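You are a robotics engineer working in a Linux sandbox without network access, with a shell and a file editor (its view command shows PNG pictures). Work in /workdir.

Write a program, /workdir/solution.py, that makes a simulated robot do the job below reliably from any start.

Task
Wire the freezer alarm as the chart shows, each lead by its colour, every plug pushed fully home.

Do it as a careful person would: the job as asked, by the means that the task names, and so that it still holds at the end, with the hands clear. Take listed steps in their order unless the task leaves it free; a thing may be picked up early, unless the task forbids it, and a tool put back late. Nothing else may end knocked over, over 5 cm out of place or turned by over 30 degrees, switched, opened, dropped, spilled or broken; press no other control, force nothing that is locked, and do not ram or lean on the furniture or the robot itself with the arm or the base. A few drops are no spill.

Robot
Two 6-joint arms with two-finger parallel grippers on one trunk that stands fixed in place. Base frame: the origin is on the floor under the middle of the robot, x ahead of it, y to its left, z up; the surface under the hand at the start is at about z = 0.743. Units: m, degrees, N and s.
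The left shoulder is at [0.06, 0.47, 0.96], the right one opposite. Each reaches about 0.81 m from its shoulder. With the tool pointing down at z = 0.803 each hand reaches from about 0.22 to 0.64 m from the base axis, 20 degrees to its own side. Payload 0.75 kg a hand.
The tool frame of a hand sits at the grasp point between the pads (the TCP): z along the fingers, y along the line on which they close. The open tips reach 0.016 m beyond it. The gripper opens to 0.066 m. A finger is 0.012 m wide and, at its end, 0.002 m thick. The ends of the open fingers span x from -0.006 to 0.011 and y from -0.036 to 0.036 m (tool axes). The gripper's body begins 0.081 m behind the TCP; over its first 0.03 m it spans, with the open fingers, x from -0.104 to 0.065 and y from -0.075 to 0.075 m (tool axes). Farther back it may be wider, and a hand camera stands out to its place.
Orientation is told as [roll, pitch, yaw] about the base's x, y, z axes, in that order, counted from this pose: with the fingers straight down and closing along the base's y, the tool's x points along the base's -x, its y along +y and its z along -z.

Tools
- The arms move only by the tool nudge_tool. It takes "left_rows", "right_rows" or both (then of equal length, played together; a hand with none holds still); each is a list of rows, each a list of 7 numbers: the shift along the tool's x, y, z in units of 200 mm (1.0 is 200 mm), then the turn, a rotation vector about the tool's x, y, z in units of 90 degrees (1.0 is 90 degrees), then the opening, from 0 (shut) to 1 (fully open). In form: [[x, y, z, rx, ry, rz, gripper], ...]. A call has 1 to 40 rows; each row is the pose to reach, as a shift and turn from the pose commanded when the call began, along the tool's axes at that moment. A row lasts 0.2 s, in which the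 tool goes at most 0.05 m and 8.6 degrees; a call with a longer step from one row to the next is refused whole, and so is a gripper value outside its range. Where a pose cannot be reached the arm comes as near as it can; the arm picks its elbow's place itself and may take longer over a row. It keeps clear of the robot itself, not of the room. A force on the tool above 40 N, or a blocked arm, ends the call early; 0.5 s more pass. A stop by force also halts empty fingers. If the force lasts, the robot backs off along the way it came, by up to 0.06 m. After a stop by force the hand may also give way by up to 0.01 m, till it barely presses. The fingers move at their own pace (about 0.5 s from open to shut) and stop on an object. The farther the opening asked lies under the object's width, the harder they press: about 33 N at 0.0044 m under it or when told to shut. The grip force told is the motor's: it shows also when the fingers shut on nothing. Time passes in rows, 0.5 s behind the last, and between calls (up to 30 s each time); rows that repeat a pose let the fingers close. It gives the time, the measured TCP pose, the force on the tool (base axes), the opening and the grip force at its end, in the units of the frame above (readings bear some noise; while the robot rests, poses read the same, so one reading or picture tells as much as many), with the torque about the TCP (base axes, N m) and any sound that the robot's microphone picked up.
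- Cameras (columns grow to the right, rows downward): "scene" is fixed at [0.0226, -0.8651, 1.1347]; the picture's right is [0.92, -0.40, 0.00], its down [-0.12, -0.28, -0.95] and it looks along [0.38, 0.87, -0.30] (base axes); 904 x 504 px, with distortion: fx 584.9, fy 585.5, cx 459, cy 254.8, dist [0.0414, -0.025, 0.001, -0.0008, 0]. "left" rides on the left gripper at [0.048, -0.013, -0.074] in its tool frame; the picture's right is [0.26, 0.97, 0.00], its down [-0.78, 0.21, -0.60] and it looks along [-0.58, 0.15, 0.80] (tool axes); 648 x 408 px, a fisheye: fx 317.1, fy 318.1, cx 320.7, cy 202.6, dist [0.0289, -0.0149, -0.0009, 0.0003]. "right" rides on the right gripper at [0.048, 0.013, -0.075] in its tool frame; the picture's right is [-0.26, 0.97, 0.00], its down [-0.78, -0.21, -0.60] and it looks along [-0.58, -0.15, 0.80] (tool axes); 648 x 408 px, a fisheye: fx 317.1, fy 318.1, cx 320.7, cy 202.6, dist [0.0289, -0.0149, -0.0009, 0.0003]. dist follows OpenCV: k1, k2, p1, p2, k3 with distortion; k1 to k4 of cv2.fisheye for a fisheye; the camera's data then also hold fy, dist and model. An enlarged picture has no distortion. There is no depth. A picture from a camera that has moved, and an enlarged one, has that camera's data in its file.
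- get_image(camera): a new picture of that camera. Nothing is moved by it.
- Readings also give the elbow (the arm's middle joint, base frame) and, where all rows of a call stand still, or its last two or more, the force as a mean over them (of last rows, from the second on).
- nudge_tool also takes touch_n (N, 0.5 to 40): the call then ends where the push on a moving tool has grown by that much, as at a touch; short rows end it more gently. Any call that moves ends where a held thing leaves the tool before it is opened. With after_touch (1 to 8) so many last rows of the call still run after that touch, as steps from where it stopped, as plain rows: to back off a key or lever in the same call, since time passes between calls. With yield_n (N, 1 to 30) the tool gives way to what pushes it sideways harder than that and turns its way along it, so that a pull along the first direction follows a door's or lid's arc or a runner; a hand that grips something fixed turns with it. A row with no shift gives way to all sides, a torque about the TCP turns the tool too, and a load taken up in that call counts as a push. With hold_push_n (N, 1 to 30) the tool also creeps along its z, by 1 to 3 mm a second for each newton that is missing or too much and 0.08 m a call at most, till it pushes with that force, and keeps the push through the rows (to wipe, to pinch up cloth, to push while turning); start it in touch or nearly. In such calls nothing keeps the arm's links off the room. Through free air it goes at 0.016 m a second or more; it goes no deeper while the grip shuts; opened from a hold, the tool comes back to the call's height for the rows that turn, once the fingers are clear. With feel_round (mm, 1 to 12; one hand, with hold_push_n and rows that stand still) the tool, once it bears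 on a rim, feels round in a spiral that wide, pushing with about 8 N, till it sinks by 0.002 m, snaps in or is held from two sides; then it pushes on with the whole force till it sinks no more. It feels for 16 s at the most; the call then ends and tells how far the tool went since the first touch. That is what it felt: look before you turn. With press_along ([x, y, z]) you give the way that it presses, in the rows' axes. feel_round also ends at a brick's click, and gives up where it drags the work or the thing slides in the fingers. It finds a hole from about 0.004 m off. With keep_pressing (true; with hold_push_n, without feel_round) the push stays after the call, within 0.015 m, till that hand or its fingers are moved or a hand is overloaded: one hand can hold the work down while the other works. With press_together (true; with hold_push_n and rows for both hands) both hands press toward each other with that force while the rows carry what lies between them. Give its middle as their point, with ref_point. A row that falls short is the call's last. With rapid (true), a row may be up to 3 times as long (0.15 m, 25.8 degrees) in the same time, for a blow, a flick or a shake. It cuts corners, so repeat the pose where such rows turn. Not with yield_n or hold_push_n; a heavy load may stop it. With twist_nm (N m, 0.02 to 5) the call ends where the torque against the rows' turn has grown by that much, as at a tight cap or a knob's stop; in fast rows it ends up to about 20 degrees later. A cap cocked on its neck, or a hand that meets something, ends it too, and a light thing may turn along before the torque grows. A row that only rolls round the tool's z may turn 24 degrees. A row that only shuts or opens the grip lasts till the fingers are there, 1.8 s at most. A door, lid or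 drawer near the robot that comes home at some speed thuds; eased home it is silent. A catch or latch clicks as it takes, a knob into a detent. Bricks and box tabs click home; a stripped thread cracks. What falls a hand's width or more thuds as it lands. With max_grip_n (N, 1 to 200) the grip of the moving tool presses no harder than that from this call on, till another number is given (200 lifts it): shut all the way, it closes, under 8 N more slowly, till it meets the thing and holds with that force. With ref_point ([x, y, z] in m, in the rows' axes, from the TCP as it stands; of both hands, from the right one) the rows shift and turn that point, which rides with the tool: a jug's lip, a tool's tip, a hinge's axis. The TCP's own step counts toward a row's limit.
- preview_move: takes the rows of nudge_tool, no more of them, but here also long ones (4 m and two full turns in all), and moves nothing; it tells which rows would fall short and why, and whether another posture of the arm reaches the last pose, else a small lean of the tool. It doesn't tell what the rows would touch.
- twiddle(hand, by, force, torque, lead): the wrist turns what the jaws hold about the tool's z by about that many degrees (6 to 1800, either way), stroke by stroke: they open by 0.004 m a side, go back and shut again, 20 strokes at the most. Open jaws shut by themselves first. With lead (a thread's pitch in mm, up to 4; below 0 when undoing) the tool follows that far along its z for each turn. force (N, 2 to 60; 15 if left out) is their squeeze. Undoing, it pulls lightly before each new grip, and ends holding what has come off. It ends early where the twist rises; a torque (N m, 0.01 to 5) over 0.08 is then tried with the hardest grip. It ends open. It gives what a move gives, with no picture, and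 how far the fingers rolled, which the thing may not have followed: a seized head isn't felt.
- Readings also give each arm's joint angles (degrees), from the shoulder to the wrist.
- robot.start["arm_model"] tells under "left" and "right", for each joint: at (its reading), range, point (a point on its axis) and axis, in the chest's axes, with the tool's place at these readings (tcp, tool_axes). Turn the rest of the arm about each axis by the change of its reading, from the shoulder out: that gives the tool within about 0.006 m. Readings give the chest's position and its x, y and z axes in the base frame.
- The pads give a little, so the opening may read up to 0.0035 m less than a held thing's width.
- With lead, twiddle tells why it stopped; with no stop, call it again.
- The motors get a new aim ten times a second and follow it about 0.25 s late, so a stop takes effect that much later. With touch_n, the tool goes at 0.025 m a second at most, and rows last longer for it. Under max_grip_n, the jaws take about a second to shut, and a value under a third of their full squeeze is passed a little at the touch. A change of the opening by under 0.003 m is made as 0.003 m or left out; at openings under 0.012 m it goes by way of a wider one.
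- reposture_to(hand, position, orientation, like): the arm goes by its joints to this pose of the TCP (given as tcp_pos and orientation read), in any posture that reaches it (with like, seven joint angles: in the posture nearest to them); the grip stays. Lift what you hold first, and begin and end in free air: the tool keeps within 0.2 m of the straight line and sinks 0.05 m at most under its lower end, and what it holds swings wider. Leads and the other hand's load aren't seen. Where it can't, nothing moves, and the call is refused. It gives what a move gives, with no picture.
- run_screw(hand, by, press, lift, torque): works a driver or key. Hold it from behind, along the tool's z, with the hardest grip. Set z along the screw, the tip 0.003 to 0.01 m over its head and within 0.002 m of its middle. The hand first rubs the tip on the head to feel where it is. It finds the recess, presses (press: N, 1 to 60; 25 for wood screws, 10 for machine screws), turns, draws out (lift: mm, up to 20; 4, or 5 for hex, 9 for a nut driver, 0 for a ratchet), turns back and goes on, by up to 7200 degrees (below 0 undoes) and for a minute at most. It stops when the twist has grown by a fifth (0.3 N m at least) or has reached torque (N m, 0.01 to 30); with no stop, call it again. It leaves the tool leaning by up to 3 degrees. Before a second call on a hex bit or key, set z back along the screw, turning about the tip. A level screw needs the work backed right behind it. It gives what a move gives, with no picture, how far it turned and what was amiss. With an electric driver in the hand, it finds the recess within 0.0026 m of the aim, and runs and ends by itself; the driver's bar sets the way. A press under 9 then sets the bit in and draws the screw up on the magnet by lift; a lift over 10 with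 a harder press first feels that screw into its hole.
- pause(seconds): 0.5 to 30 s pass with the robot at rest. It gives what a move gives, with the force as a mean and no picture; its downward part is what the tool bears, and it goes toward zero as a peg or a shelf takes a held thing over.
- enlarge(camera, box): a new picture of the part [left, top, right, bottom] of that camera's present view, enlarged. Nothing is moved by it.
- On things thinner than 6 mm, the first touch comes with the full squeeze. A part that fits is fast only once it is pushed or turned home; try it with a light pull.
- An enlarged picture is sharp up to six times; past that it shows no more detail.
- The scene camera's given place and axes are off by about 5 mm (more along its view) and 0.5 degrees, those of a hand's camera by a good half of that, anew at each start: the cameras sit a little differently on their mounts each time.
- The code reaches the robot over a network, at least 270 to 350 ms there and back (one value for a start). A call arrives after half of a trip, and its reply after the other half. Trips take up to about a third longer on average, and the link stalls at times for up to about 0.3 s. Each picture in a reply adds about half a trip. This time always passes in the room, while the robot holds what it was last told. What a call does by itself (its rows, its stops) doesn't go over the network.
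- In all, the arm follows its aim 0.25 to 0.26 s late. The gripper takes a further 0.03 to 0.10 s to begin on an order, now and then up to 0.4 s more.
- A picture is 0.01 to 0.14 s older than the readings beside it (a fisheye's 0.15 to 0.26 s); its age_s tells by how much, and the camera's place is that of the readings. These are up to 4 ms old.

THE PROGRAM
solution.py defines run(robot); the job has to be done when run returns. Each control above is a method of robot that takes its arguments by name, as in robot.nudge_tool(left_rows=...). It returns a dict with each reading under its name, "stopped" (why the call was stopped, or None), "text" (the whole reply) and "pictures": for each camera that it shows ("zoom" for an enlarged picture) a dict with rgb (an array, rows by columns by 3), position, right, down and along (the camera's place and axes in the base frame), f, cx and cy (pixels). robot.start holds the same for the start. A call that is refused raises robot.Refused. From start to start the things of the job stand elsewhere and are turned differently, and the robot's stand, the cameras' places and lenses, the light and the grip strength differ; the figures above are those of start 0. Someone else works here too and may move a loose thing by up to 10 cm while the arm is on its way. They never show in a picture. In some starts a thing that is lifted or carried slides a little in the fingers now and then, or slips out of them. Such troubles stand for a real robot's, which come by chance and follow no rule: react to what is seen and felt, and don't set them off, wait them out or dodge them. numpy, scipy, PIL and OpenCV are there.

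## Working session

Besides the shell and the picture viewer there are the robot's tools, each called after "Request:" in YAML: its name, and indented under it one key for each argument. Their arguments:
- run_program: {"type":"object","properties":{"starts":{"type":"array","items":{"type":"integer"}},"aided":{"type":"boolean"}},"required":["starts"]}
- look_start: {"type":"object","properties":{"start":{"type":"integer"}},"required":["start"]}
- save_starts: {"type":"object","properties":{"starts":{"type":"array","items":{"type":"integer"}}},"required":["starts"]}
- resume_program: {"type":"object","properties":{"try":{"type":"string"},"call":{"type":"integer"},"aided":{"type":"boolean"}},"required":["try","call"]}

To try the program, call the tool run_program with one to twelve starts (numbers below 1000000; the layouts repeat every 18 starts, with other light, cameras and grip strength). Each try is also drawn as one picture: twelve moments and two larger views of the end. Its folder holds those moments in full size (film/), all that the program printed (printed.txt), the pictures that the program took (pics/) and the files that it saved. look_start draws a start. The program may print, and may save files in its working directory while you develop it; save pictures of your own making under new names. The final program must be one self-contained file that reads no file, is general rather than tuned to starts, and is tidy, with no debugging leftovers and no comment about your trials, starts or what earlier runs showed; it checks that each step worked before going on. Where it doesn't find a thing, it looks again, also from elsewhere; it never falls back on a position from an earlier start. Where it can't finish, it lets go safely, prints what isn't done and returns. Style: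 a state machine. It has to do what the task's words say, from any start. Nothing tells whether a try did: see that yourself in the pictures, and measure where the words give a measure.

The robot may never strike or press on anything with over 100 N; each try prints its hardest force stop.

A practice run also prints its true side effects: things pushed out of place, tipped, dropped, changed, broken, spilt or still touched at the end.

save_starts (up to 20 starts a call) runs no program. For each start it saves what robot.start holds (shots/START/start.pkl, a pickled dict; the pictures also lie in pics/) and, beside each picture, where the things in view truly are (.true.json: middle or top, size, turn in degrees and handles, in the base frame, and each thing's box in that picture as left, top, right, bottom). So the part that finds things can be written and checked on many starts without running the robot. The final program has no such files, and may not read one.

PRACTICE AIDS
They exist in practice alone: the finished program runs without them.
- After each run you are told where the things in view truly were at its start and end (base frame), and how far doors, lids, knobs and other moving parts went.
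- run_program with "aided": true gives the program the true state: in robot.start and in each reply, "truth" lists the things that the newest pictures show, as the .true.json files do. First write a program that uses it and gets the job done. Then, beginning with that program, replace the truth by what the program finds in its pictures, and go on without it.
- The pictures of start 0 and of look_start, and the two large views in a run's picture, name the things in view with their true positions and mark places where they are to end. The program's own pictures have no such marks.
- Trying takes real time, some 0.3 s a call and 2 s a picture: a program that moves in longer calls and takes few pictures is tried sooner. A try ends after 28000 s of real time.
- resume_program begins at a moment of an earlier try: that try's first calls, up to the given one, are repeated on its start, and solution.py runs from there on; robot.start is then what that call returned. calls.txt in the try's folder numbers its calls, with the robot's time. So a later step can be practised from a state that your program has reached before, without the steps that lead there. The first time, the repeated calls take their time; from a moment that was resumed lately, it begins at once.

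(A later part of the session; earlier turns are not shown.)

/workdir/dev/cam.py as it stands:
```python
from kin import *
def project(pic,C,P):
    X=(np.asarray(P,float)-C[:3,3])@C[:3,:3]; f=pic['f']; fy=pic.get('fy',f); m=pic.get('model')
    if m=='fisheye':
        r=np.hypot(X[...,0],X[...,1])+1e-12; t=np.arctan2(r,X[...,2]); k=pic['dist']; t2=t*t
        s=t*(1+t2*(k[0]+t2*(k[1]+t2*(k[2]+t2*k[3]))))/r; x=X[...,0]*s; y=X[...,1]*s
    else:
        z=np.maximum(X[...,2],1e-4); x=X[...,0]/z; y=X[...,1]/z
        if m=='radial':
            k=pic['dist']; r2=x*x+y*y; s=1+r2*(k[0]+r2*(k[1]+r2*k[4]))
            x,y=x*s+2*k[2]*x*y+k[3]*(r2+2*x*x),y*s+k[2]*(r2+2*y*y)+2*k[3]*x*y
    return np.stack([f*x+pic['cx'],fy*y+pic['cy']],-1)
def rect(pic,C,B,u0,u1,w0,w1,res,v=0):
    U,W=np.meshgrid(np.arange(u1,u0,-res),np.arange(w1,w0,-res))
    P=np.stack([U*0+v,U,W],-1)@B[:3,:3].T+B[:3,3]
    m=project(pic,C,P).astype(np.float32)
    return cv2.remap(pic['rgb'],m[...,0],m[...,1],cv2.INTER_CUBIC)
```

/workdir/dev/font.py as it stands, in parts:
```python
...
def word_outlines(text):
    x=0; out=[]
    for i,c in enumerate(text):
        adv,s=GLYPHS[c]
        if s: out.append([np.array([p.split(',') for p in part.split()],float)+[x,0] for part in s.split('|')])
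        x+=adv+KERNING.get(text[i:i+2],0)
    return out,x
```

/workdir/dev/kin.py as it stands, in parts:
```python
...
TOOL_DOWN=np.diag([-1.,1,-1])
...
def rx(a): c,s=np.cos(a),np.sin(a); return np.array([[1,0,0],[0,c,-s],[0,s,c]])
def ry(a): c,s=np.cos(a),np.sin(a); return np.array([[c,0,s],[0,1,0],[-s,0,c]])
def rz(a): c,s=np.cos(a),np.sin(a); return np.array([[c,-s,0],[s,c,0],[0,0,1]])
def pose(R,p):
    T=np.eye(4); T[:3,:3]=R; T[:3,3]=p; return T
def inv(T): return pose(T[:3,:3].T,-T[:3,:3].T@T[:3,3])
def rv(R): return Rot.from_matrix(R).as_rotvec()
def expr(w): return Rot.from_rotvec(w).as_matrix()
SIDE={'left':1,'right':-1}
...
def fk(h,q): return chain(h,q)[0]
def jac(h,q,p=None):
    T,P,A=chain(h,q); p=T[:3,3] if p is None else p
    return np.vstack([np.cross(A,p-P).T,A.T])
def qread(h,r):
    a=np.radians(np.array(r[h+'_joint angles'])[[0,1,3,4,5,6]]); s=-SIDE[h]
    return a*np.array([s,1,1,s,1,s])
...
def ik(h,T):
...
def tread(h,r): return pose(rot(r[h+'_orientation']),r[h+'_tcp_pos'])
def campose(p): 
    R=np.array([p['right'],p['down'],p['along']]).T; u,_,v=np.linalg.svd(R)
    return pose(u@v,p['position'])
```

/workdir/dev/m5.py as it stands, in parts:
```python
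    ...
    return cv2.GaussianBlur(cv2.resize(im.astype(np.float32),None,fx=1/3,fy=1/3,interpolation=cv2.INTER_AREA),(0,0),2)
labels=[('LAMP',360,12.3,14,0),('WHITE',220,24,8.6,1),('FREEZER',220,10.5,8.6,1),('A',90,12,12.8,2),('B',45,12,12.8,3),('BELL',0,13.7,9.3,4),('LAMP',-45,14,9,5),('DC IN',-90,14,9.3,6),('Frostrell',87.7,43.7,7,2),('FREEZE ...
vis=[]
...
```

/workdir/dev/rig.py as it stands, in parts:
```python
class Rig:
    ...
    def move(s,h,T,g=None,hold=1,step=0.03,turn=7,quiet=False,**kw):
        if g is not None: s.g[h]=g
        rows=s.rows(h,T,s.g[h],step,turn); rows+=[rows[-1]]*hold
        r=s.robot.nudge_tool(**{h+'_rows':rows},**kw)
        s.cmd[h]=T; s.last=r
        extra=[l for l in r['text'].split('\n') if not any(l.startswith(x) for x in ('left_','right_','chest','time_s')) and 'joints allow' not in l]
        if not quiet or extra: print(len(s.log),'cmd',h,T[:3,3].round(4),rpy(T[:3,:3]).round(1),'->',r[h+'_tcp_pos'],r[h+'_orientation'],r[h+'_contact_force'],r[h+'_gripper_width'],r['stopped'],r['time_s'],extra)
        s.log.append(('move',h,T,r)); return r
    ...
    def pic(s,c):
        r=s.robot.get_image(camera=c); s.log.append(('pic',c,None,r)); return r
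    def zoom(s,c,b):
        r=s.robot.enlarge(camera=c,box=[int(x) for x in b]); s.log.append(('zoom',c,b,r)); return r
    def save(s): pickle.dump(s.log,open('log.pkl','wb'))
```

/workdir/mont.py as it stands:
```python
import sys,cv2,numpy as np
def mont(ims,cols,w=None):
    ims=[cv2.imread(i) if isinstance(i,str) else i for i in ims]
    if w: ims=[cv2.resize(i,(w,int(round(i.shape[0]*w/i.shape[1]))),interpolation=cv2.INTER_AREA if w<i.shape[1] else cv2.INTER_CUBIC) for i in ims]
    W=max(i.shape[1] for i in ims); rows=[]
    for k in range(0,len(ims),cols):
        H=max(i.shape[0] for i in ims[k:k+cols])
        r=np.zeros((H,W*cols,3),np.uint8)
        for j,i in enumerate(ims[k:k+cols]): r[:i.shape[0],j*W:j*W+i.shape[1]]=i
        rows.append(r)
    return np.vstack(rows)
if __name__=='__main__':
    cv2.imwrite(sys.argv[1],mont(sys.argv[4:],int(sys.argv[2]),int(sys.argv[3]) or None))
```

View /workdir/tmp/a.png

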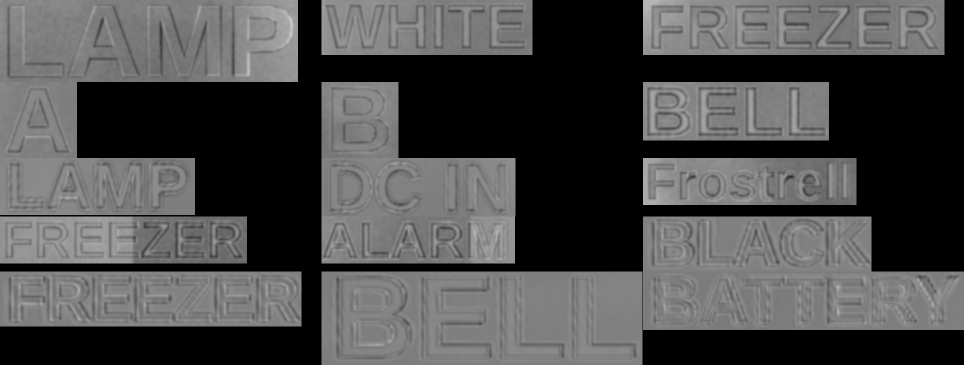

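```bash
cd /workdir/dev; cat > model0.py <<'EOF'
from cam import *; from font import *
LABELS=[("LAMP", 360.01, 12.32, 14.05, 58.72,1),("WHITE", 220.1, 24.15, 8.7, 40.32,-1),("FREEZER", 220.0, 10.5, 8.7, 58.45,-1),("A", 90.05, 12, 12.86, 13.47,-1),("B", 45.1, 12.0, 12.88, 13.6,-1),("BELL", 0.15, 13.53, 9.63, 37.03,-1),("LAMP", -44.95, 14.15, 9.02, 36.90,-1),("DC IN", -89.82, 13.92, 9.36, 37.24,-1),("Frostrell", 87.9, 43.67, 7.08, 41.47,-1),("FREEZER", 37.45, 43.67, 7.08, 48.38,-1),("ALARM", -7.8, 43.67, 7.08, 37.34,-1),("BLACK", -180.0, 24.15, 8.7, 43.85,1),("FREEZER", -180.0, 10.5, 8.7, 58.45,1),("BELL", -280.0, 16.35, 16.26, 61.44,1),("BATTERY", -380.0, 17.18, 9.21, 61.61,1)]
HOLES=[360,220,90,45,0,-45,-90,-180,-280,-380]
def edge_model():
    P=[];N=[]
    def add(p,sgn,step=0.8):
        if cv2.contourArea(np.float32(p),True)<0: p=p[::-1]
        for a,b in zip(p,np.roll(p,-1,0)):
            l=np.linalg.norm(b-a); n=max(1,int(l/step)); t=(b-a)/l
            for s in (np.arange(n)+.5)/n: P.append(a+(b-a)*s); N.append(np.array([-t[1],t[0]])*sgn)
    for text,uc,w0,h,wd,pol in LABELS:
        o,adv=word_outlines(text)
        for gl in o:
            for k,p in enumerate(gl): add(np.c_[uc-(p[:,0]/adv-.5)*wd,w0+p[:,1]*h/100],pol*(1 if k==0 else -1))
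    th=np.arange(24)/24*2*np.pi
    for u in HOLES:
        r=3.25 if u in(-90,-380) else 2.2; add(np.c_[u+r*np.cos(th),r*np.sin(th)],-1)
    P=np.array(P)/1000;N=np.array(N)
    return np.c_[P[:,0]*0,P],np.c_[N[:,0]*0,N]
EP,EN=edge_model()
def refine(pic,C,reach=(3,2,1.5)):
    g=cv2.GaussianBlur(pic['rgb'].astype(np.float32).mean(2),(0,0),.8); Hh,Ww=g.shape; C0=C
    for R in reach:
        uv=project(pic,C,EP); m=(uv[:,0]>5)&(uv[:,0]<Ww-5)&(uv[:,1]>5)&(uv[:,1]<Hh-5); P=EP[m];N=EN[m];uv=uv[m]
        t=project(pic,C,P+1e-4*np.cross(N,[1,0,0]))-uv; t/=np.linalg.norm(t,axis=1)[:,None]; n=np.c_[-t[:,1],t[:,0]]
        n*=np.sign(((project(pic,C,P+1e-4*N)-uv)*n).sum(1))[:,None]
        s=np.arange(-R-1,R+1.01,.5); q=(uv[:,None]+n[:,None]*s[None,:,None]).astype(np.float32)
        v=cv2.remap(g,q[...,0],q[...,1],cv2.INTER_CUBIC); d=v[:,2:]-v[:,:-2]; j=d[:,1:-1].argmax(1)+1; i=np.arange(len(j))
        a,b,c=d[i,j-1],d[i,j],d[i,j+1]; ok=(b>=a)&(b>=c)&(b>0.4*np.percentile(b,90)); off=s[j+1]+.25*(a-c)/(a-2*b+c-1e-9)
        P,n,tg=P[ok],n[ok],(uv+n*off[:,None])[ok]
        for it in range(5):
            f=lambda x:((project(pic,C@pose(expr(x[:3]),x[3:]),P)-tg)*n).sum(1)
            r=f(np.zeros(6)); J=np.array([(f(e*1e-6)-r)/1e-6 for e in np.eye(6)]).T; w=1/(1+(r/(R/4))**2)
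            x=-np.linalg.solve(J.T@(J*w[:,None])+np.eye(6)*10,J.T@(w*r)); C=C@pose(expr(x[:3]),x[3:])
    return C,len(r),np.median(abs(r))
EOF
cat > m6.py <<'EOF'
from model0 import *
from scipy.optimize import least_squares
np.set_printoptions(precision=2,suppress=True,linewidth=200)
L=pickle.load(open('../runs/003_start0/log.pkl','rb'))
poses=pickle.load(open('poses0.pkl','rb'))
D=[]
for i,C in poses.items():
    if i<5: continue
    p=L[i][3]['pictures']['zoom']; C=C.copy(); C[:3,3]/=1.007
    C,n,e=refine(p,C,(5,5,3,3,2,1.5,1.5)); mv=L[i-1] if L[i-1][0]=='move' else L[i-2]
    D.append(dict(i=i,h=mv[1],C=C,Cr=campose(p),cmd=mv[2],r={k:v for k,v in mv[3].items()},n=n,e=e))
pickle.dump(D,open('d3.pkl','wb'))
print([(d['i'],d['n'],round(float(d['e']),2)) for d in D[:22]])
W=[d for d in D if d['i']>65]; h='right'
M=inv(tread(h,L[0][1]))@campose(L[0][1]['pictures'][h])
qp=None
for d in W[:30]:
    q=ik(h,d['Cr']@inv(M)); qc=ik(h,d['cmd']); r=d['r']
    if qp is not None: print(np.degrees(q-qp),np.degrees(qc-q),jac(h,q).T@np.r_[r[h+'_contact_force'],r[h+'_torque']],np.degrees(qread(h,r)-q))
    qp=q
EOF
python3 m6.py
```

```text
[(8, 1222, 0.15), (11, 966, 0.13), (14, 420, 0.11), (17, 444, 0.11), (20, 518, 0.12), (23, 631, 0.12), (26, 890, 0.17), (29, 642, 0.21), (32, 1309, 0.15), (35, 1289, 0.14), (39, 702, 0.23), (42, 86, 0.31), (45, 76, 0.26), (48, 630, 0.37), (54, 744, 0.28), (57, 1238, 0.24), (60, 1161, 0.23), (63, 967, 0.19), (67, 861, 0.19), (69, 899, 0.19), (71, 822, 0.2), (73, 856, 0.18)]
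[ 0.63  0.91 -0.43 -1.12 -0.46  0.01] [ 0.11  0.12  0.15 -0.45 -0.46  0.07] [-1.65  0.21  2.26  0.08  2.18  0.05] [-0.02  0.02 -0.    0.05  0.06  0.06]
[-1.23 -0.02 -1.28 -0.44 -0.19 -0.81] [-0.   -0.3   0.24 -0.45 -0.55  0.48] [-0.66  1.08  2.27  0.36  1.66  0.05] [ 0.01  0.04 -0.12 -0.01  0.05 -0.03]
[ 0.39  0.58 -0.08  1.08 -0.15  0.75] [-0.03  0.06  0.54  0.25 -0.74  0.1 ] [-0.41 -0.12  1.54  0.02  1.58 -0.06] [ 0.02  0.05 -0.04  0.02  0.    0.02]
[ 0.27  0.02 -0.29 -0.26 -0.51 -0.22] [ 0.22 -0.21  0.39 -0.45 -0.27  0.47] [ 0.23 -0.64 -0.3   0.02  0.09  0.  ] [ 0.05  0.03 -0.05 -0.02  0.11  0.04]
[-0.22 -0.08  0.36  0.19  0.03  0.4 ] [-0.12 -0.61  0.28  0.1   0.34  0.32] [ 1.41  0.22 -1.62  0.02 -1.8  -0.06] [-0.03  0.11 -0.11 -0.02  0.08 -0.06]
[-0.27 -0.    0.52  1.87 -0.1   1.29] [-0.1  -0.9   0.88 -0.26 -0.56  0.37] [ 0.95 -1.11 -2.44 -0.31 -1.7  -0.07] [ 0.04  0.11 -0.13  0.01  0.08 -0.05]
[ 0.51  0.06  0.6  -0.3   1.58  1.05] [ 0.2  -0.26  0.62 -0.63 -0.16  0.77] [ 0.47 -0.96 -1.66 -0.05 -1.19  0.07] [ 0.02  0.05 -0.13  0.02  0.11  0.  ]
[ 0.87  0.58  0.09 -1.45  0.24  0.3 ] [ 0.16  0.21  0.87 -0.58 -0.39  0.26] [ 0.28 -1.39 -0.87 -0.05 -0.08  0.06] [ 0.05 -0.03 -0.01 -0.03  0.07  0.  ]
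[-0.67 -0.05  0.17  0.34 -0.76 -1.45] [-0.09  0.14  1.03 -0.06 -0.8   0.23] [ 0.14 -1.68 -1.17 -0.34 -0.21 -0.04] [ 0.02  0.12 -0.08  0.03  0.03  0.05]
[-0.3   0.03  2.12 -0.25  0.05 -0.63] [-0.05 -1.55  0.46 -0.36 -0.21  0.16] [ 1.09  0.52 -2.2   0.06 -2.37  0.05] [ 0.02  0.09 -0.1  -0.02 -0.03 -0.02]
[ 0.66  0.03  0.18 -2.07  0.08  0.51] [ 0.11 -0.34  0.34 -0.42 -0.09  0.06] [ 0.31 -0.82 -1.67 -0.16 -1.13  0.03] [ 0.05  0.06 -0.09  0.05  0.09  0.07]
[ 0.31  0.02  1.01 -0.83 -0.29  0.37] [ 0.12 -1.37  0.57 -0.29 -0.37  0.25] [ 1.35 -0.09 -2.34 -0.02 -2.06  0.05] [ 0.04  0.04 -0.19  0.08  0.08  0.  ]
[-0.01  0.07 -0.16 -0.   -0.41 -1.29] [-0.11  0.43  0.02 -0.14 -0.09 -0.06] [-0.35 -0.84 -0.07 -0.05  0.47  0.08] [ 0.06 -0.03 -0.03 -0.02 -0.01 -0.01]
[-0.93  0.24 -0.13  1.99 -0.35  1.07] [-0.02  0.22  0.01 -0.08 -0.22  0.45] [-1.17  0.32  2.48  0.02  2.14 -0.05] [ 0.08 -0.17  0.1  -0.01  0.14  0.03]
[-0.06  0.94 -1.24  0.02  0.65  0.32] [-0.1   0.24  0.14 -0.6  -0.23  0.65] [-1.02  0.67  2.67  0.33  2.07  0.06] [ 0.04  0.09 -0.06 -0.03  0.09  0.01]
[ 0.02 -0.03 -1.83 -0.93  0.77  0.58] [ 0.   -1.16  0.22 -0.71 -0.26  0.43] [0.07 1.51 1.28 0.44 0.35 0.05] [ 0.02  0.12 -0.13  0.    0.13  0.03]
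[ 0.01 -1.1   0.7  -0.98 -0.76  0.15] [-0.08 -1.63  0.43 -0.38 -0.17  0.17] [ 1.29 -0.17 -2.88 -0.1  -2.53  0.05] [ 0.01  0.12 -0.13  0.08  0.08 -0.02]
[-1.01  0.03 -0.8   0.38  0.51 -0.4 ] [-0.16 -1.37  0.44  0.13 -0.54  0.07] [ 0.45  0.92 -0.26  0.06 -0.68 -0.02] [ 0.02 -0.01 -0.03 -0.1   0.07 -0.02]
[ 0.37 -0.6   1.15  1.6   0.95  0.29] [ 0.12 -1.7   0.72 -0.18 -0.47  0.37] [ 1.61 -0.27 -3.09 -0.18 -2.73 -0.05] [-0.04  0.09 -0.08 -0.    0.12 -0.01]
[ 0.51 -0.01  0.04 -1.01 -0.44 -1.05] [ 0.15 -0.78  0.4  -0.36 -0.24 -0.07] [-0.08  0.52 -0.51  0.01 -0.62  0.06] [ 0.05  0.11 -0.12  0.01  0.06  0.04]
[-0.34  0.03 -0.5  -0.71 -0.74 -0.05] [-0.21 -0.71  0.05 -0.14 -0.57 -0.1 ] [-0.77  1.01  1.56  0.22  1.13  0.05] [-0.01 -0.02 -0.01  0.01 -0.   -0.01]
[ 0.15  0.3  -0.03  1.31  1.18  0.56] [ 0.    0.12 -0.    0.25 -0.11  0.16] [-1.11  1.14  2.96  0.24  2.16 -0.04] [ 0.04 -0.02  0.02  0.01  0.01  0.03]
[-0.93  0.85  0.04  0.96  0.44  0.02] [-0.16  0.03  0.24 -0.05 -0.35 -0.01] [-0.93  0.6   2.36  0.11  1.88 -0.04] [-0.03  0.03 -0.02 -0.05  0.07  0.02]
[ 0.31 -0.1  -1.84  0.12 -0.66  0.2 ] [ 0.06 -0.89  0.06 -0.2  -0.71  0.38] [ 0.08  1.48  1.58  0.3   0.81 -0.04] [-0.04  0.13 -0.18  0.03  0.13  0.02]
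[ 0.04  0.05 -1.02 -0.21 -0.13 -1.96] [ 0.11 -1.27  0.61 -0.43 -0.55  0.21] [ 0.54  0.53 -1.22  0.06 -1.33  0.07] [ 0.02  0.08 -0.07  0.04  0.06  0.08]
[ 0.36 -0.06 -0.35 -2.14  0.23 -0.61] [ 0.1  -1.64  0.28 -0.49 -0.24  0.42] [ 0.14  2.06  0.73  0.4  -0.4   0.05] [-0.04  0.04 -0.01  0.09  0.03 -0.11]
[ 0.   -0.48  2.23  0.34  0.1  -1.04] [-0.04 -1.62  0.54 -0.14 -0.35 -0.04] [ 0.9   1.89  0.32  0.33 -0.75 -0.02] [-0.04  0.02 -0.04 -0.06  0.03  0.03]
[0.9  0.06 1.08 0.67 0.54 0.27] [ 0.04 -0.86  0.58 -0.2  -0.08  0.42] [ 1.32 -0.42 -2.16 -0.16 -1.91 -0.04] [ 0.06  0.06 -0.12 -0.03  0.09 -0.04]
[ 0.04 -0.03 -1.3   1.45 -1.79  0.12] [ 0.22 -1.29  0.17 -0.2  -0.53  0.25] [-0.28  1.39  0.64  0.01  0.07 -0.04] [ 0.02 -0.01 -0.01  0.02  0.08  0.04]
```

```bash
cd /workdir/dev; cat > m7.py <<'EOF'
from model0 import *
from scipy.optimize import least_squares
np.set_printoptions(precision=2,suppress=True,linewidth=200)
L=pickle.load(open('../runs/003_start0/log.pkl','rb')); D=pickle.load(open('d3.pkl','rb'))
M={h:inv(fk(h,qread(h,{h+'_joint angles':L[0][1]['arm_model'][h]['at']})))@campose(L[0][1]['pictures'][h]) for h in SIDE}
W=[d for d in D if d['i']>65]; h='right'
def P6(x): return pose(expr(x[:3]),x[3:])
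Q=np.array([ik(h,d['Cr']@inv(M[h])) for d in W]); dQ=np.vstack([np.zeros(6),np.diff(Q,axis=0)])
B0=pose(rz(np.radians(-7.5)),[0.546,-0.017,0.783])
ref=pose(np.eye(3),[0,0,0.15])
def f(x):
    out=[]
    for d,q in zip(W,Q):
        A=fk(h,q+x[6:12])@M[h]@ref; Bc=B0@P6(x[:6])@d['C']@ref
        out.append(np.r_[(Bc[:3,3]-A[:3,3])*1000,np.degrees(rv(Bc[:3,:3]@A[:3,:3].T))*3])
    return np.r_[np.ravel(out),x*50]
s=least_squares(f,np.zeros(12),loss='soft_l1'); r=s.fun[:-12].reshape(-1,6); r[:,3:]/=3; print(np.degrees(s.x[6:]),r.std(0))
E=[]
for k in range(len(W)):
    p=(fk(h,Q[k])@M[h]@ref)[:3,3]
    e=np.degrees(np.linalg.solve(jac(h,Q[k],p),np.r_[r[k,:3]/1000,np.radians(r[k,3:])])); E.append(e)
    if k<28: print(r[k],e,np.degrees(dQ[k]))
E=np.array(E); print(np.corrcoef(E.T,np.tanh(np.degrees(dQ)*3).T)[:6,6:])
print(np.linalg.lstsq(np.c_[np.tanh(np.degrees(dQ)*3),np.ones(len(E))],r,rcond=None)[0])
EOF
python3 m7.py
```

```text
[-0.33  0.08  0.47 -1.78  0.57 -2.62] [0.17 0.17 0.24 0.03 0.19 0.15]
[-0.11 -0.08 -0.07 -0.04 -0.11  0.06] [ 0.04 -0.06  0.19 -0.17 -0.13  0.11] [0. 0. 0. 0. 0. 0.]
[-0.22  0.02  0.04  0.01 -0.04 -0.03] [ 0.03 -0.03  0.06 -0.06 -0.02  0.11] [ 0.63  0.91 -0.43 -1.12 -0.46  0.01]
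[-0.01  0.05  0.01 -0.03 -0.13  0.01] [ 0.04 -0.01  0.09 -0.19 -0.08  0.16] [-1.23 -0.02 -1.29 -0.44 -0.19 -0.81]
[-0.13 -0.05  0.02 -0.03 -0.08 -0.01] [ 0.04 -0.03  0.1  -0.13 -0.04  0.13] [ 0.39  0.58 -0.08  1.08 -0.15  0.75]
[-0.36 -0.   -0.01 -0.01 -0.11 -0.06] [ 0.07 -0.04  0.15 -0.18 -0.06  0.25] [ 0.27  0.02 -0.29 -0.26 -0.51 -0.23]
[ 0.    0.05 -0.21 -0.01 -0.1  -0.02] [ 0.04  0.02  0.05 -0.15 -0.06  0.15] [-0.22 -0.08  0.36  0.19  0.03  0.4 ]
[-0.07  0.18 -0.23 -0.02 -0.02  0.07] [ 0.02  0.02  0.03 -0.04 -0.05 -0.01] [-0.27 -0.    0.52  1.87 -0.1   1.29]
[-0.21  0.24 -0.02  0.01  0.04  0.17] [ 0.   -0.08  0.13  0.06 -0.12 -0.15] [ 0.51  0.06  0.6  -0.31  1.57  1.05]
[-0.27 -0.02  0.21  0.03  0.23  0.18] [-0.07 -0.15  0.12  0.3  -0.04 -0.39] [ 0.87  0.58  0.09 -1.45  0.24  0.3 ]
[-0.14  0.29 -0.08  0.04  0.22  0.16] [-0.06 -0.03 -0.05  0.3   0.01 -0.38] [-0.67 -0.05  0.17  0.34 -0.75 -1.45]
[0.21 0.37 0.04 0.08 0.28 0.22] [-0.11 -0.03 -0.1   0.41 -0.01 -0.55] [-0.3   0.03  2.13 -0.25  0.05 -0.63]
[0.07 0.06 0.2  0.03 0.32 0.19] [-0.12 -0.08 -0.06  0.42  0.03 -0.57] [ 0.66  0.03  0.18 -2.06  0.08  0.51]
[ 0.27 -0.02  0.32  0.06  0.38  0.2 ] [-0.16 -0.11 -0.08  0.52  0.03 -0.69] [ 0.31  0.02  1.01 -0.83 -0.29  0.37]
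[ 0.15 -0.16  0.41  0.05  0.4   0.2 ] [-0.16 -0.14 -0.02  0.53  0.03 -0.69] [-0.01  0.07 -0.16 -0.   -0.41 -1.29]
[-0.11  0.16  0.54 -0.01  0.36  0.18] [-0.1  -0.07 -0.16  0.49  0.18 -0.65] [-0.93  0.24 -0.13  1.99 -0.35  1.07]
[0.02 0.29 0.34 0.01 0.37 0.18] [-0.11 -0.02 -0.22  0.5   0.17 -0.67] [-0.06  0.94 -1.24  0.02  0.65  0.32]
[-0.    0.19  0.27  0.01  0.34  0.16] [-0.1  -0.03 -0.18  0.47  0.15 -0.6 ] [ 0.02 -0.02 -1.84 -0.93  0.77  0.57]
[0.11 0.11 0.09 0.   0.2  0.14] [-0.07 -0.02 -0.09  0.27  0.04 -0.39] [ 0.01 -1.1   0.7  -0.98 -0.76  0.15]
[-0.08  0.13  0.15 -0.05 -0.08  0.14] [ 0.03 -0.07  0.16 -0.13 -0.11 -0.  ] [-1.01  0.03 -0.8   0.38  0.51 -0.4 ]
[ 0.29  0.16  0.25 -0.03 -0.14  0.15] [ 0.02 -0.06  0.14 -0.18 -0.16  0.01] [ 0.36 -0.6   1.15  1.6   0.95  0.29]
[ 0.03  0.23  0.14 -0.01  0.08  0.1 ] [-0.02  0.   -0.07  0.12  0.04 -0.21] [ 0.51 -0.01  0.04 -1.01 -0.44 -1.05]
[-0.02  0.05 -0.01 -0.01  0.08  0.1 ] [-0.03 -0.03  0.02  0.1  -0.02 -0.18] [-0.34  0.03 -0.51 -0.71 -0.74 -0.05]
[ 0.08  0.12  0.35 -0.01  0.08  0.11] [-0.03 -0.04 -0.02  0.11  0.02 -0.22] [ 0.15  0.3  -0.03  1.31  1.18  0.56]
[0.06 0.4  0.39 0.01 0.23 0.08] [-0.05  0.05 -0.3   0.33  0.23 -0.42] [-0.93  0.85  0.04  0.95  0.44  0.02]
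[ 0.18  0.26 -0.01 -0.02  0.08  0.1 ] [-0.03  0.05 -0.14  0.12  0.06 -0.23] [ 0.31 -0.1  -1.85  0.12 -0.66  0.2 ]
[-0.11  0.19 -0.02 -0.    0.05  0.08] [-0.   -0.01  0.01  0.06 -0.01 -0.11] [ 0.04  0.05 -1.02 -0.21 -0.13 -1.96]
[ 0.05  0.08  0.05 -0.05 -0.   -0.  ] [ 0.01  0.06 -0.11 -0.01  0.09 -0.04] [ 0.36 -0.06 -0.36 -2.14  0.23 -0.62]
[ 0.33 -0.09  0.31 -0.03  0.09  0.07] [-0.06 -0.   -0.1   0.13  0.08 -0.25] [ 0.   -0.48  2.24  0.34  0.09 -1.03]
[[-0.04 -0.14 -0.28  0.07  0.01 -0.05]
 [-0.08 -0.08 -0.25  0.16 -0.06 -0.16]
 [ 0.05 -0.24  0.01 -0.11  0.04  0.09]
 [ 0.    0.25  0.22 -0.08  0.    0.07]
 [-0.05  0.37 -0.09  0.14 -0.04 -0.07]
 [-0.02 -0.2  -0.24  0.08 -0.03 -0.07]]
[[ 0.04 -0.04  0.03 -0.   -0.02 -0.01]
 [-0.07  0.08  0.14  0.01  0.12  0.05]
 [ 0.04  0.04  0.08  0.01  0.08  0.07]
 [ 0.02 -0.02  0.01 -0.01 -0.02 -0.02]
 [ 0.    0.02  0.01 -0.01 -0.01  0.01]
 [-0.04  0.   -0.03  0.   -0.01 -0.  ]
 [ 0.    0.   -0.    0.    0.01 -0.01]]
```

```bash
cd /workdir/dev; cat > m8.py <<'EOF'
from model0 import *
from scipy.optimize import least_squares
np.set_printoptions(precision=2,suppress=True,linewidth=200)
L=pickle.load(open('../runs/003_start0/log.pkl','rb')); D=pickle.load(open('d3.pkl','rb'))
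M={h:inv(fk(h,qread(h,{h+'_joint angles':L[0][1]['arm_model'][h]['at']})))@campose(L[0][1]['pictures'][h]) for h in SIDE}
W=[d for d in D if d['n']>200 and (d['i']<65 or d['i']%20==7)]
def P6(x): return pose(expr(x[:3]),x[3:])
for d in W: d['q']=ik(d['h'],d['Cr']@inv(M[d['h']])); a=d['C'][:3,2]; d['ref']=pose(np.eye(3),[0,0,-d['C'][0,3]/a[0]])
B0=pose(rz(np.radians(-7.5)),[0.546,-0.017,0.783])
sig=np.r_[1e-4,1e-4,.01,.01,.01,.0005,np.tile(np.r_[[.03]*6,[.005]*3,[.003]*3,[SAG:=.1]*4],2)]
def true(h,q,y):
    J=jac(h,q); dq=y[:6].copy(); dq[1:5]-=y[12:16]*J[2,1:5]
    return fk(h,q+dq)
def f(x):
    out=[]
    for d in W:
        h=d['h']; y=x[6:22] if h=='left' else x[22:]
        A=true(h,d['q'],y)@M[h]@P6(y[6:12])@d['ref']; Bc=B0@P6(x[:6])@d['C']@d['ref']
        out.append(np.r_[(Bc[:3,3]-A[:3,3])*1000,np.degrees(rv(Bc[:3,:3]@A[:3,:3].T))*2]*2)
    return np.r_[np.ravel(out),x/sig]
s=least_squares(f,np.zeros(len(sig)),loss='soft_l1',x_scale=sig); r=s.fun[:-len(sig)].reshape(-1,6)/2; r[:,3:]/=2; x=s.x
print(np.degrees(x[:3]),x[3:6]*1000)
for y in (x[6:22],x[22:]): print(np.degrees(y[:6]),np.degrees(y[6:9]),y[9:12]*1000,np.degrees(y[12:]))
for d,e in zip(W,r): print(d['i'],d['h'],e,np.degrees(d['q']))
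np.set_printoptions(precision=5); print(repr(x))
EOF
python3 m8.py
```

```text
[-0.   -0.    0.56] [-5.46 -4.54  0.09]
[-1.39  0.83 -0.1   4.5  -0.   -3.4 ] [-0.18  0.5   0.16] [-0.74 -2.45 -6.1 ] [-0.24 -0.17  1.81 -7.46]
[ 0.1   0.56 -0.18 -1.14  0.99 -2.67] [-0.13  0.09  0.03] [-2.31 -0.07 -0.64] [-0.63  0.23  2.21  1.67]
8 right [ 0.29 -0.03  0.75  0.1  -0.33 -0.08] [ 59.31  23.09  83.1  -19.61  66.53  73.9 ]
11 right [-0.07  0.2  -0.05  0.13 -0.31 -0.03] [ 47.36  -1.98 119.84 -20.84  52.78  66.63]
14 right [-0.06  0.1  -0.42 -0.04  0.01 -0.05] [ 23.99  14.72 124.37 -33.24  23.02  60.89]
17 right [-0.01  0.09 -0.27  0.12 -0.02  0.01] [ 12.82  14.05 110.53   0.84  46.2    0.06]
20 right [ 0.07  0.03 -0.25 -0.03 -0.07 -0.09] [ 36.35  23.31 109.39 -32.26  32.94  69.55]
23 right [-0.1   0.2   0.09 -0.03 -0.39 -0.14] [ 44.35  32.85  91.82 -29.16  42.97  71.5 ]
26 right [-0.09 -0.12  0.17  0.14 -0.13 -0.02] [32.72 32.4  73.15 -3.25 71.32 41.75]
29 right [ 0.05 -0.19  0.01 -0.08 -0.26  0.1 ] [ 52.35  47.44  65.78 -31.52  55.38  75.73]
32 right [ 0.35 -0.07  0.31  0.    0.2  -0.09] [ 61.91  47.56  64.54 -31.85  62.14  82.89]
35 right [ 0.89 -0.08 -0.25  0.08  0.05 -0.01] [ 47.69  30.72  83.61 -11.52  49.3   32.22]
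39 left [-0.06 -0.7  -0.08  0.55 -0.1   0.83] [-31.5    1.41 115.45  10.36  45.31 -29.97]
48 left [-0.09 -0.07  0.5  -0.    0.06 -0.11] [-34.62  33.31  91.28  18.53  34.47 -39.87]
54 left [-0.01 -0.07 -0.07  0.09 -0.18  0.1 ] [-48.93  45.38  70.09  27.03  44.6  -56.93]
57 left [ 0.13  0.3  -0.11 -0.06 -0.02 -0.16] [-58.46  39.92  78.63  31.37  46.77 -68.99]
60 left [ 0.44  0.11 -0.02  0.1   0.06  0.08] [-42.21  31.95  82.18   1.4   47.31  -5.25]
63 left [-0.36  0.01 -0.08 -0.02 -0.36  0.02] [-52.71  19.7   90.98  16.55  56.54 -52.34]
67 right [-0.06 -0.19  0.   -0.09  0.2   0.02] [ 54.59  52.74  56.67 -30.59  59.52  76.22]
87 right [-0.28  0.47 -0.01  0.04  0.62  0.21] [ 54.58  54.78  58.45 -30.94  59.24  76.91]
107 right [-0.21  0.21  0.16 -0.07  0.41  0.09] [ 54.45  54.37  57.36 -32.77  59.96  77.45]
127 right [-0.15 -0.26  0.04 -0.04  0.34 -0.05] [ 55.    54.35  55.65 -31.24  59.11  75.83]
147 right [-0.04 -0.01 -0.06 -0.07  0.17 -0.01] [ 54.56  53.38  54.79 -31.33  59.18  75.9 ]
167 right [-0.09 -0.05 -0.08 -0.04  0.2  -0.08] [ 54.73  55.34  53.63 -34.95  58.41  75.93]
array([-0.00001, -0.     ,  0.00972, -0.00546, -0.00454,  0.00009, -0.02421,  0.01449, -0.00175,  0.07861, -0.00006, -0.05934, -0.00315,  0.00867,  0.00276, -0.00074, -0.00245, -0.0061 , -0.00414,
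       -0.00302,  0.03156, -0.13021,  0.00176,  0.0098 , -0.0031 , -0.01989,  0.01733, -0.04667, -0.00231,  0.00164,  0.00061, -0.00231, -0.00007, -0.00064, -0.01098,  0.00393,  0.03856,  0.02915])
```

```bash
cd /workdir/dev; cat > cal0.py <<'EOF'
X0=np.array([-0.00001, -0.     ,  0.00972, -0.00546, -0.00454,  0.00009, -0.02421,  0.01449, -0.00175,  0.07861, -0.00006, -0.05934, -0.00315,  0.00867,  0.00276, -0.00074, -0.00245, -0.0061 , -0.00414,
       -0.00302,  0.03156, -0.13021,  0.00176,  0.0098 , -0.0031 , -0.01989,  0.01733, -0.04667, -0.00231,  0.00164,  0.00061, -0.00231, -0.00007, -0.00064, -0.01098,  0.00393,  0.03856,  0.02915])
def P6(x): return pose(expr(x[:3]),x[3:])
Y={'left':X0[6:22],'right':X0[22:]}
BOARD=pose(rz(np.radians(-7.5)),[0.546,-0.017,0.783])@P6(X0[:6])
def dqs(h,q):
    y=Y[h]; J=jac(h,q); dq=y[:6].copy(); dq[1:5]-=y[12:16]*J[2,1:5]; return dq
def true(h,Tr): q=ik(h,Tr); return fk(h,q+dqs(h,q))
def toread(h,T):
    qt=ik(h,T); q=qt
    for k in range(3): q=qt-dqs(h,q)
    return fk(h,q)
def servo(g,h,T,n=3,gr=None,**kw):
    Tr=toread(h,T); qt=ik(h,Tr)
    for k in range(n):
        qm=ik(h,tread(h,g.last)); qc=ik(h,g.cmd[h])
        r=g.move(h,fk(h,qt+(qc-qm)*(1 if abs(qt-qm).max()<.15 else 0)),gr,quiet=True,**kw)
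        E=tread(h,r); print(len(g.log)-1,'err',((E[:3,3]-Tr[:3,3])*1000).round(1),np.degrees(ik(h,E)-qt).round(2),'lag',np.degrees(ik(h,g.cmd[h])-ik(h,E)).round(2),r[h+'_contact_force'])
        if np.linalg.norm(E[:3,3]-Tr[:3,3])<.0006: break
def trans(*p): return pose(np.eye(3),p)
def grasp_pose(p,yaw,tilt,roll=0):
    return pose(rz(np.radians(yaw))@rx(np.radians(roll))@ry(np.radians(-tilt))@TOOL_DOWN,p)@trans(0,0,-0.012)
EOF
cat > e3.py <<'EOF'
def run(robot):
    g=Rig(robot); h='right'
    c=np.array([0.444,-0.441,0.7495]); yaw=176+90-360
    g.move(h,toread(h,grasp_pose(c+[0,0,.1],yaw,30)),0.45); g.pic(h)
    servo(g,h,grasp_pose(c+[0,0,.025],yaw,30)); g.pic(h); g.zoom(h,[250,40,410,200])
    servo(g,h,grasp_pose(c+[0,0,.001],yaw,30),step=.006); g.pic(h); g.zoom(h,[250,40,410,200]); g.zoom('scene',[590,380,740,480])
    g.move(h,g.cmd[h],0.0,hold=4); g.pic(h); g.zoom(h,[250,40,410,200]); g.zoom('scene',[590,380,740,480])
    servo(g,h,grasp_pose(c+[0,0,.045],yaw,30),1,step=.01); print(g.pic(h)['truth']); g.zoom(h,[250,40,410,200])
    by=np.degrees(np.arctan2(BOARD[1,0],BOARD[0,0]))
    servo(g,h,grasp_pose((BOARD@[-.07,-.28,0,1])[:3],by,30),2); print(g.pic(h)['truth']); g.zoom(h,[250,40,410,200]);g.zoom('scene',[450,260,750,460])
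    servo(g,h,grasp_pose((BOARD@[-.04,-.28,0,1])[:3],by,30),3); print(g.pic(h)['truth']); g.zoom(h,[250,40,410,200]);g.zoom('scene',[540,300,690,400])
    g.save()
EOF
cat kin.py rig.py cal0.py e3.py > ../solution.py
cat > ../sheet.py <<'EOF'
import sys,glob,cv2
from mont import mont
d=sorted(glob.glob(f'/workdir/runs/{sys.argv[1]}*'))[0]; a,b=int(sys.argv[2]),int(sys.argv[3]); ims=[]
for f in sorted(glob.glob(d+'/pics/*.png'),key=lambda f:int(f.split('/')[-1].split('_')[0])):
    n=int(f.split('/')[-1].split('_')[0])
    if a<=n<=b:
        im=cv2.imread(f); cv2.putText(im,str(n),(5,30),0,1,(0,255,255),2); ims.append(im)
cv2.imwrite('/workdir/tmp/a.png',mont(ims,int(sys.argv[4]),int(sys.argv[5])))
EOF
```

```text
(no output)
```

Request:
run_program:
  starts: [0]
  aided: true

```text
start 0: the program ran to its end; ended at 33 s after 31 calls; force stops 0; side effects: fa purple lead b is still touched; picture: runs/004_start0/film.png
truly, at the start (base frame, m): green lead middle [0.351, -0.156, 0.746]; green plug middle [0.368, 0.098, 0.749], turned -4.0 degrees; green plug middle [0.334, -0.409, 0.749], turned 176.0 degrees; yellow lead middle [0.437, 0.157, 0.746]; yellow plug middle [0.468, 0.369, 0.749], turned -8.0 degrees; yellow plug middle [0.406, -0.055, 0.749], turned 172.0 degrees; purple lead middle [0.46, -0.188, 0.746]; purple plug middle [0.478, 0.065, 0.749], turned -4.0 degrees; purple plug middle [0.444, -0.441, 0.749], turned 176.0 degrees; orange lead middle [0.351, 0.079, 0.746]; orange plug middle [0.426, 0.373, 0.749], turned -14.0 degrees; orange plug middle [0.276, -0.216, 0.749], turned 166.0 degrees; red lead middle [0.463, -0.021, 0.746]; red plug middle [0.522, 0.224, 0.749], turned -14.0 degrees; red plug middle [0.403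, -0.266, 0.749], turned 166.0 degrees
truly, at the end (base frame, m): green lead middle [0.35, -0.156, 0.746]; green plug middle [0.368, 0.098, 0.749], turned -4.0 degrees; green plug middle [0.335, -0.409, 0.749], turned 176.0 degrees; yellow lead middle [0.437, 0.157, 0.746]; yellow plug middle [0.468, 0.369, 0.749], turned -8.0 degrees; yellow plug middle [0.406, -0.055, 0.749], turned 172.0 degrees; purple lead middle [0.46, -0.137, 0.75]; purple plug middle [0.472, 0.076, 0.749], turned 31.0 degrees; purple plug middle [0.473, -0.291, 0.775], turned -95.0 degrees; orange lead middle [0.351, 0.079, 0.746]; orange plug middle [0.426, 0.373, 0.749], turned -14.0 degrees; orange plug middle [0.276, -0.216, 0.749], turned 166.0 degrees; red lead middle [0.457, -0.019, 0.746]; red plug middle [0.522, 0.224, 0.749], turned -14.0 degrees; red plug middle [0.358, -0.248, 0.749], turned 152.0 degrees; wiring chart middle [0.819, -0.045, 0.924], turned -98.0 degrees
9] [-3.7, -3.5, 1.3]
[{'name': 'green lead', 'centre': [0.35, -0.156, 0.746], 'corners': [[0.336, -0.385, 0.749], [0.367, 0.074, 0.749], [0.367, 0.074, 0.749], [0.336, -0.385, 0.749]], 'top_z': 0.75}, {'name': 'green plug', 'centre': [0.368, 0.098, 0.749], 'size': [0.013, 0.013, 0.052], 'yaw': -4.0, 'tilt': 90, 'foot_top_z': [0.742, 0.757]}, {'name': 'green plug', 'centre': [0.335, -0.409, 0.749], 'size': [0.013, 0.013, 0.052], 'yaw': 176.0, 'tilt': 90, 'foot_top_z': [0.742, 0.757]}, {'name': 'yellow lead', 'centre': [0.437, 0.157, 0.746], 'corners': [[0.465, 0.345, 0.749], [0.465, 0.345, 0.749], [0.409, -0.031, 0.749], [0.409, -0.031, 0.749]], 'top_z': 0.75}, {'name': 'yellow plug', 'centre': [0.468, 0.369, 0.749], 'size': [0.013, 0.013, 0.052], 'yaw': -8.0, 'tilt': 90, 'foot_top_z': [0.743, 0.756]}, {'name':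 'yellow plug', 'centre': [0.406, -0.055, 0.749], 'size': [0.013, 0.013, 0.052], 'yaw': 172.0, 'tilt': 90, 'foot_top_z': [0.743, 0.756]}, {'name': 'purple lead', 'centre': [0.46, -0.137, 0.75], 'corners': [[0.5, 0.026, 0.748], [0.484, 0.055, 0.749], [0.387, -0.256, 0.759], [0.45, -0.289, 0.775]], 'top_z': 0.776}, {'name': 'purple plug', 'centre': [0.472, 0.076, 0.749], 'size': [0.013, 0.013, 0.052], 'yaw': 31.0, 'tilt': 90, 'foot_top_z': [0.743, 0.756]}, {'name': 'purple plug', 'centre': [0.473, -0.291, 0.775], 'size': [0.013, 0.013, 0.052], 'yaw': -95.0, 'tilt': 90, 'foot_top_z': [0.767, 0.784]}, {'name': 'orange lead', 'centre': [0.351, 0.079, 0.746], 'corners': [[0.42, 0.35, 0.749], [0.42, 0.35, 0.749], [0.282, -0.193, 0.749], [0.282, -0.193, 0.749]], 'top_z': 0.75}, {'name': 'orange plug', 'centre': [0.426, 0.373, 0.749], 'size': [0.013, 0.013, 0.052], 'yaw': -14.0, 'tilt': 90, 'foot_top_z': [0.743, 0.756]}, {'name': 'orange plug', 'centre': [0.276, -0.216, 0.749], 'size': [0.013, 0.013, 0.052], 'yaw': 166.0, 'tilt': 90, 'foot_top_z': [0.743, 0.756]}, {'name': 'red lead', 'centre': [0.457, -0.019, 0.746], 'corners': [[0.517, 0.203, 0.749], [0.517, 0.203, 0.749], [0.368, -0.229, 0.749], [0.368, -0.229, 0.749]], 'top_z': 0.75}, {'name': 'red plug', 'centre': [0.522, 0.224, 0.749], 'size': [0.013, 0.013, 0.048], 'yaw': -14.0, 'tilt': 90, 'foot_top_z': [0.743, 0.756]}, {'name': 'red plug', 'centre': [0.358, -0.248, 0.749], 'size': [0.013, 0.013, 0.048], 'yaw': 152.0, 'tilt': 90, 'foot_top_z': [0.743, 0.756]}, {'name': 'wiring chart', 'centre': [0.819, -0.045, 0.924], 'size': [0.42, 0.17, 0.363], 'yaw': -98.0, 'tilt': 0, 'foot_top_z': [0.743, 1.105]}]
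```

```bash
cd /workdir; grep -v "^\[" runs/004*/printed.txt; python3 sheet.py 004 1 100 4 480
```

```text
1 cmd right [ 0.4451 -0.432   0.8594] [  2.  -28.6 -97.7] -> [0.4423, -0.4296, 0.8606] [1.6, -27.9, -97.4] [-5.2, -0.9, 1.5] 0.0299 None 3.9 []
3 err [1.4 4.1 2.7] [ 0.14 -0.44 -0.28  0.95 -0.07 -0.42] lag [-0.14  0.44  0.28 -0.95  0.07  0.42] [1.2, -0.5, 1.9]
4 err [0.4 1.8 0.7] [ 0.18 -0.18  0.07  0.05 -0.21 -0.03] lag [-0.32  0.63  0.2  -1.    0.27  0.45] [1.8, 1.3, 2.6]
5 err [-1.4  0.1 -1.3] [ 0.08  0.18  0.07  0.05  0.12 -0.06] lag [-0.4   0.44  0.14 -1.05  0.16  0.51] [-2.1, -1.0, 1.9]
8 err [0.2 0.5 5.6] [ 0.15 -0.82  0.14 -0.02  0.54  1.25] lag [-0.54  1.26 -0.01 -1.03 -0.38 -0.75] [-12.6, -1.5, 16.8]
9 err [1.5 0.6 4.9] [ 0.08 -0.72  0.05 -0.09  0.23  1.42] lag [-0.62  1.97 -0.05 -0.94 -0.61 -2.17] [-17.0, -2.3, 25.5]
10 err [2.4 0.8 5.1] [ 0.07 -0.65 -0.15 -0.08  0.31  1.27] lag [-0.69  2.63  0.09 -0.86 -0.92 -3.43] [-19.5, -2.3, 31.5]
14 cmd right [ 0.4423 -0.4388  0.7479] [ -0.5 -29.6 -94.4] -> [0.4475, -0.4313, 0.7657] [3.4, -28.6, -99.5] [-19.9, -2.6, 30.9] 0.0108 None 17.3 []
18 err [ -6.3  -4.2 -25.9] [-0.54  3.81 -0.2   0.22 -1.17 -3.8 ] lag [-0.2  -1.19  0.25 -0.87  0.29  0.28] [3.1, 1.3, -5.3]
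21 err [ 0.4  1.3 -4.4] [ 0.08  0.94 -0.7   1.19  0.16 -0.86] lag [-0.08 -0.94  0.7  -1.19 -0.16  0.86] [4.9, 2.7, -5.3]
22 err [-0.8 -0.  -0.5] [ 0.11 -0.    0.34 -1.5  -0.19  1.66] lag [-0.18 -0.93  0.36  0.31  0.03 -0.8 ] [4.8, 2.6, -4.5]
26 err [-2.2  1.1  2. ] [ 0.27 -0.53  0.48 -0.28 -0.09  0.73] lag [-0.27  0.53 -0.48  0.28  0.09 -0.73] [-4.3, -2.3, 1.9]
27 err [ 0.2  0.7 -0.5] [ 0.06  0.13 -0.09 -0.1  -0.04  0.23] lag [-0.33  0.41 -0.39  0.38  0.13 -0.96] [-5.0, -3.2, 1.8]
28 err [-0.2  0.6 -0.7] [ 0.07  0.15 -0.19  0.66  0.14 -0.57] lag [-0.4   0.26 -0.2  -0.28 -0.01 -0.39] [-3.7, -3.5, 1.3]
```

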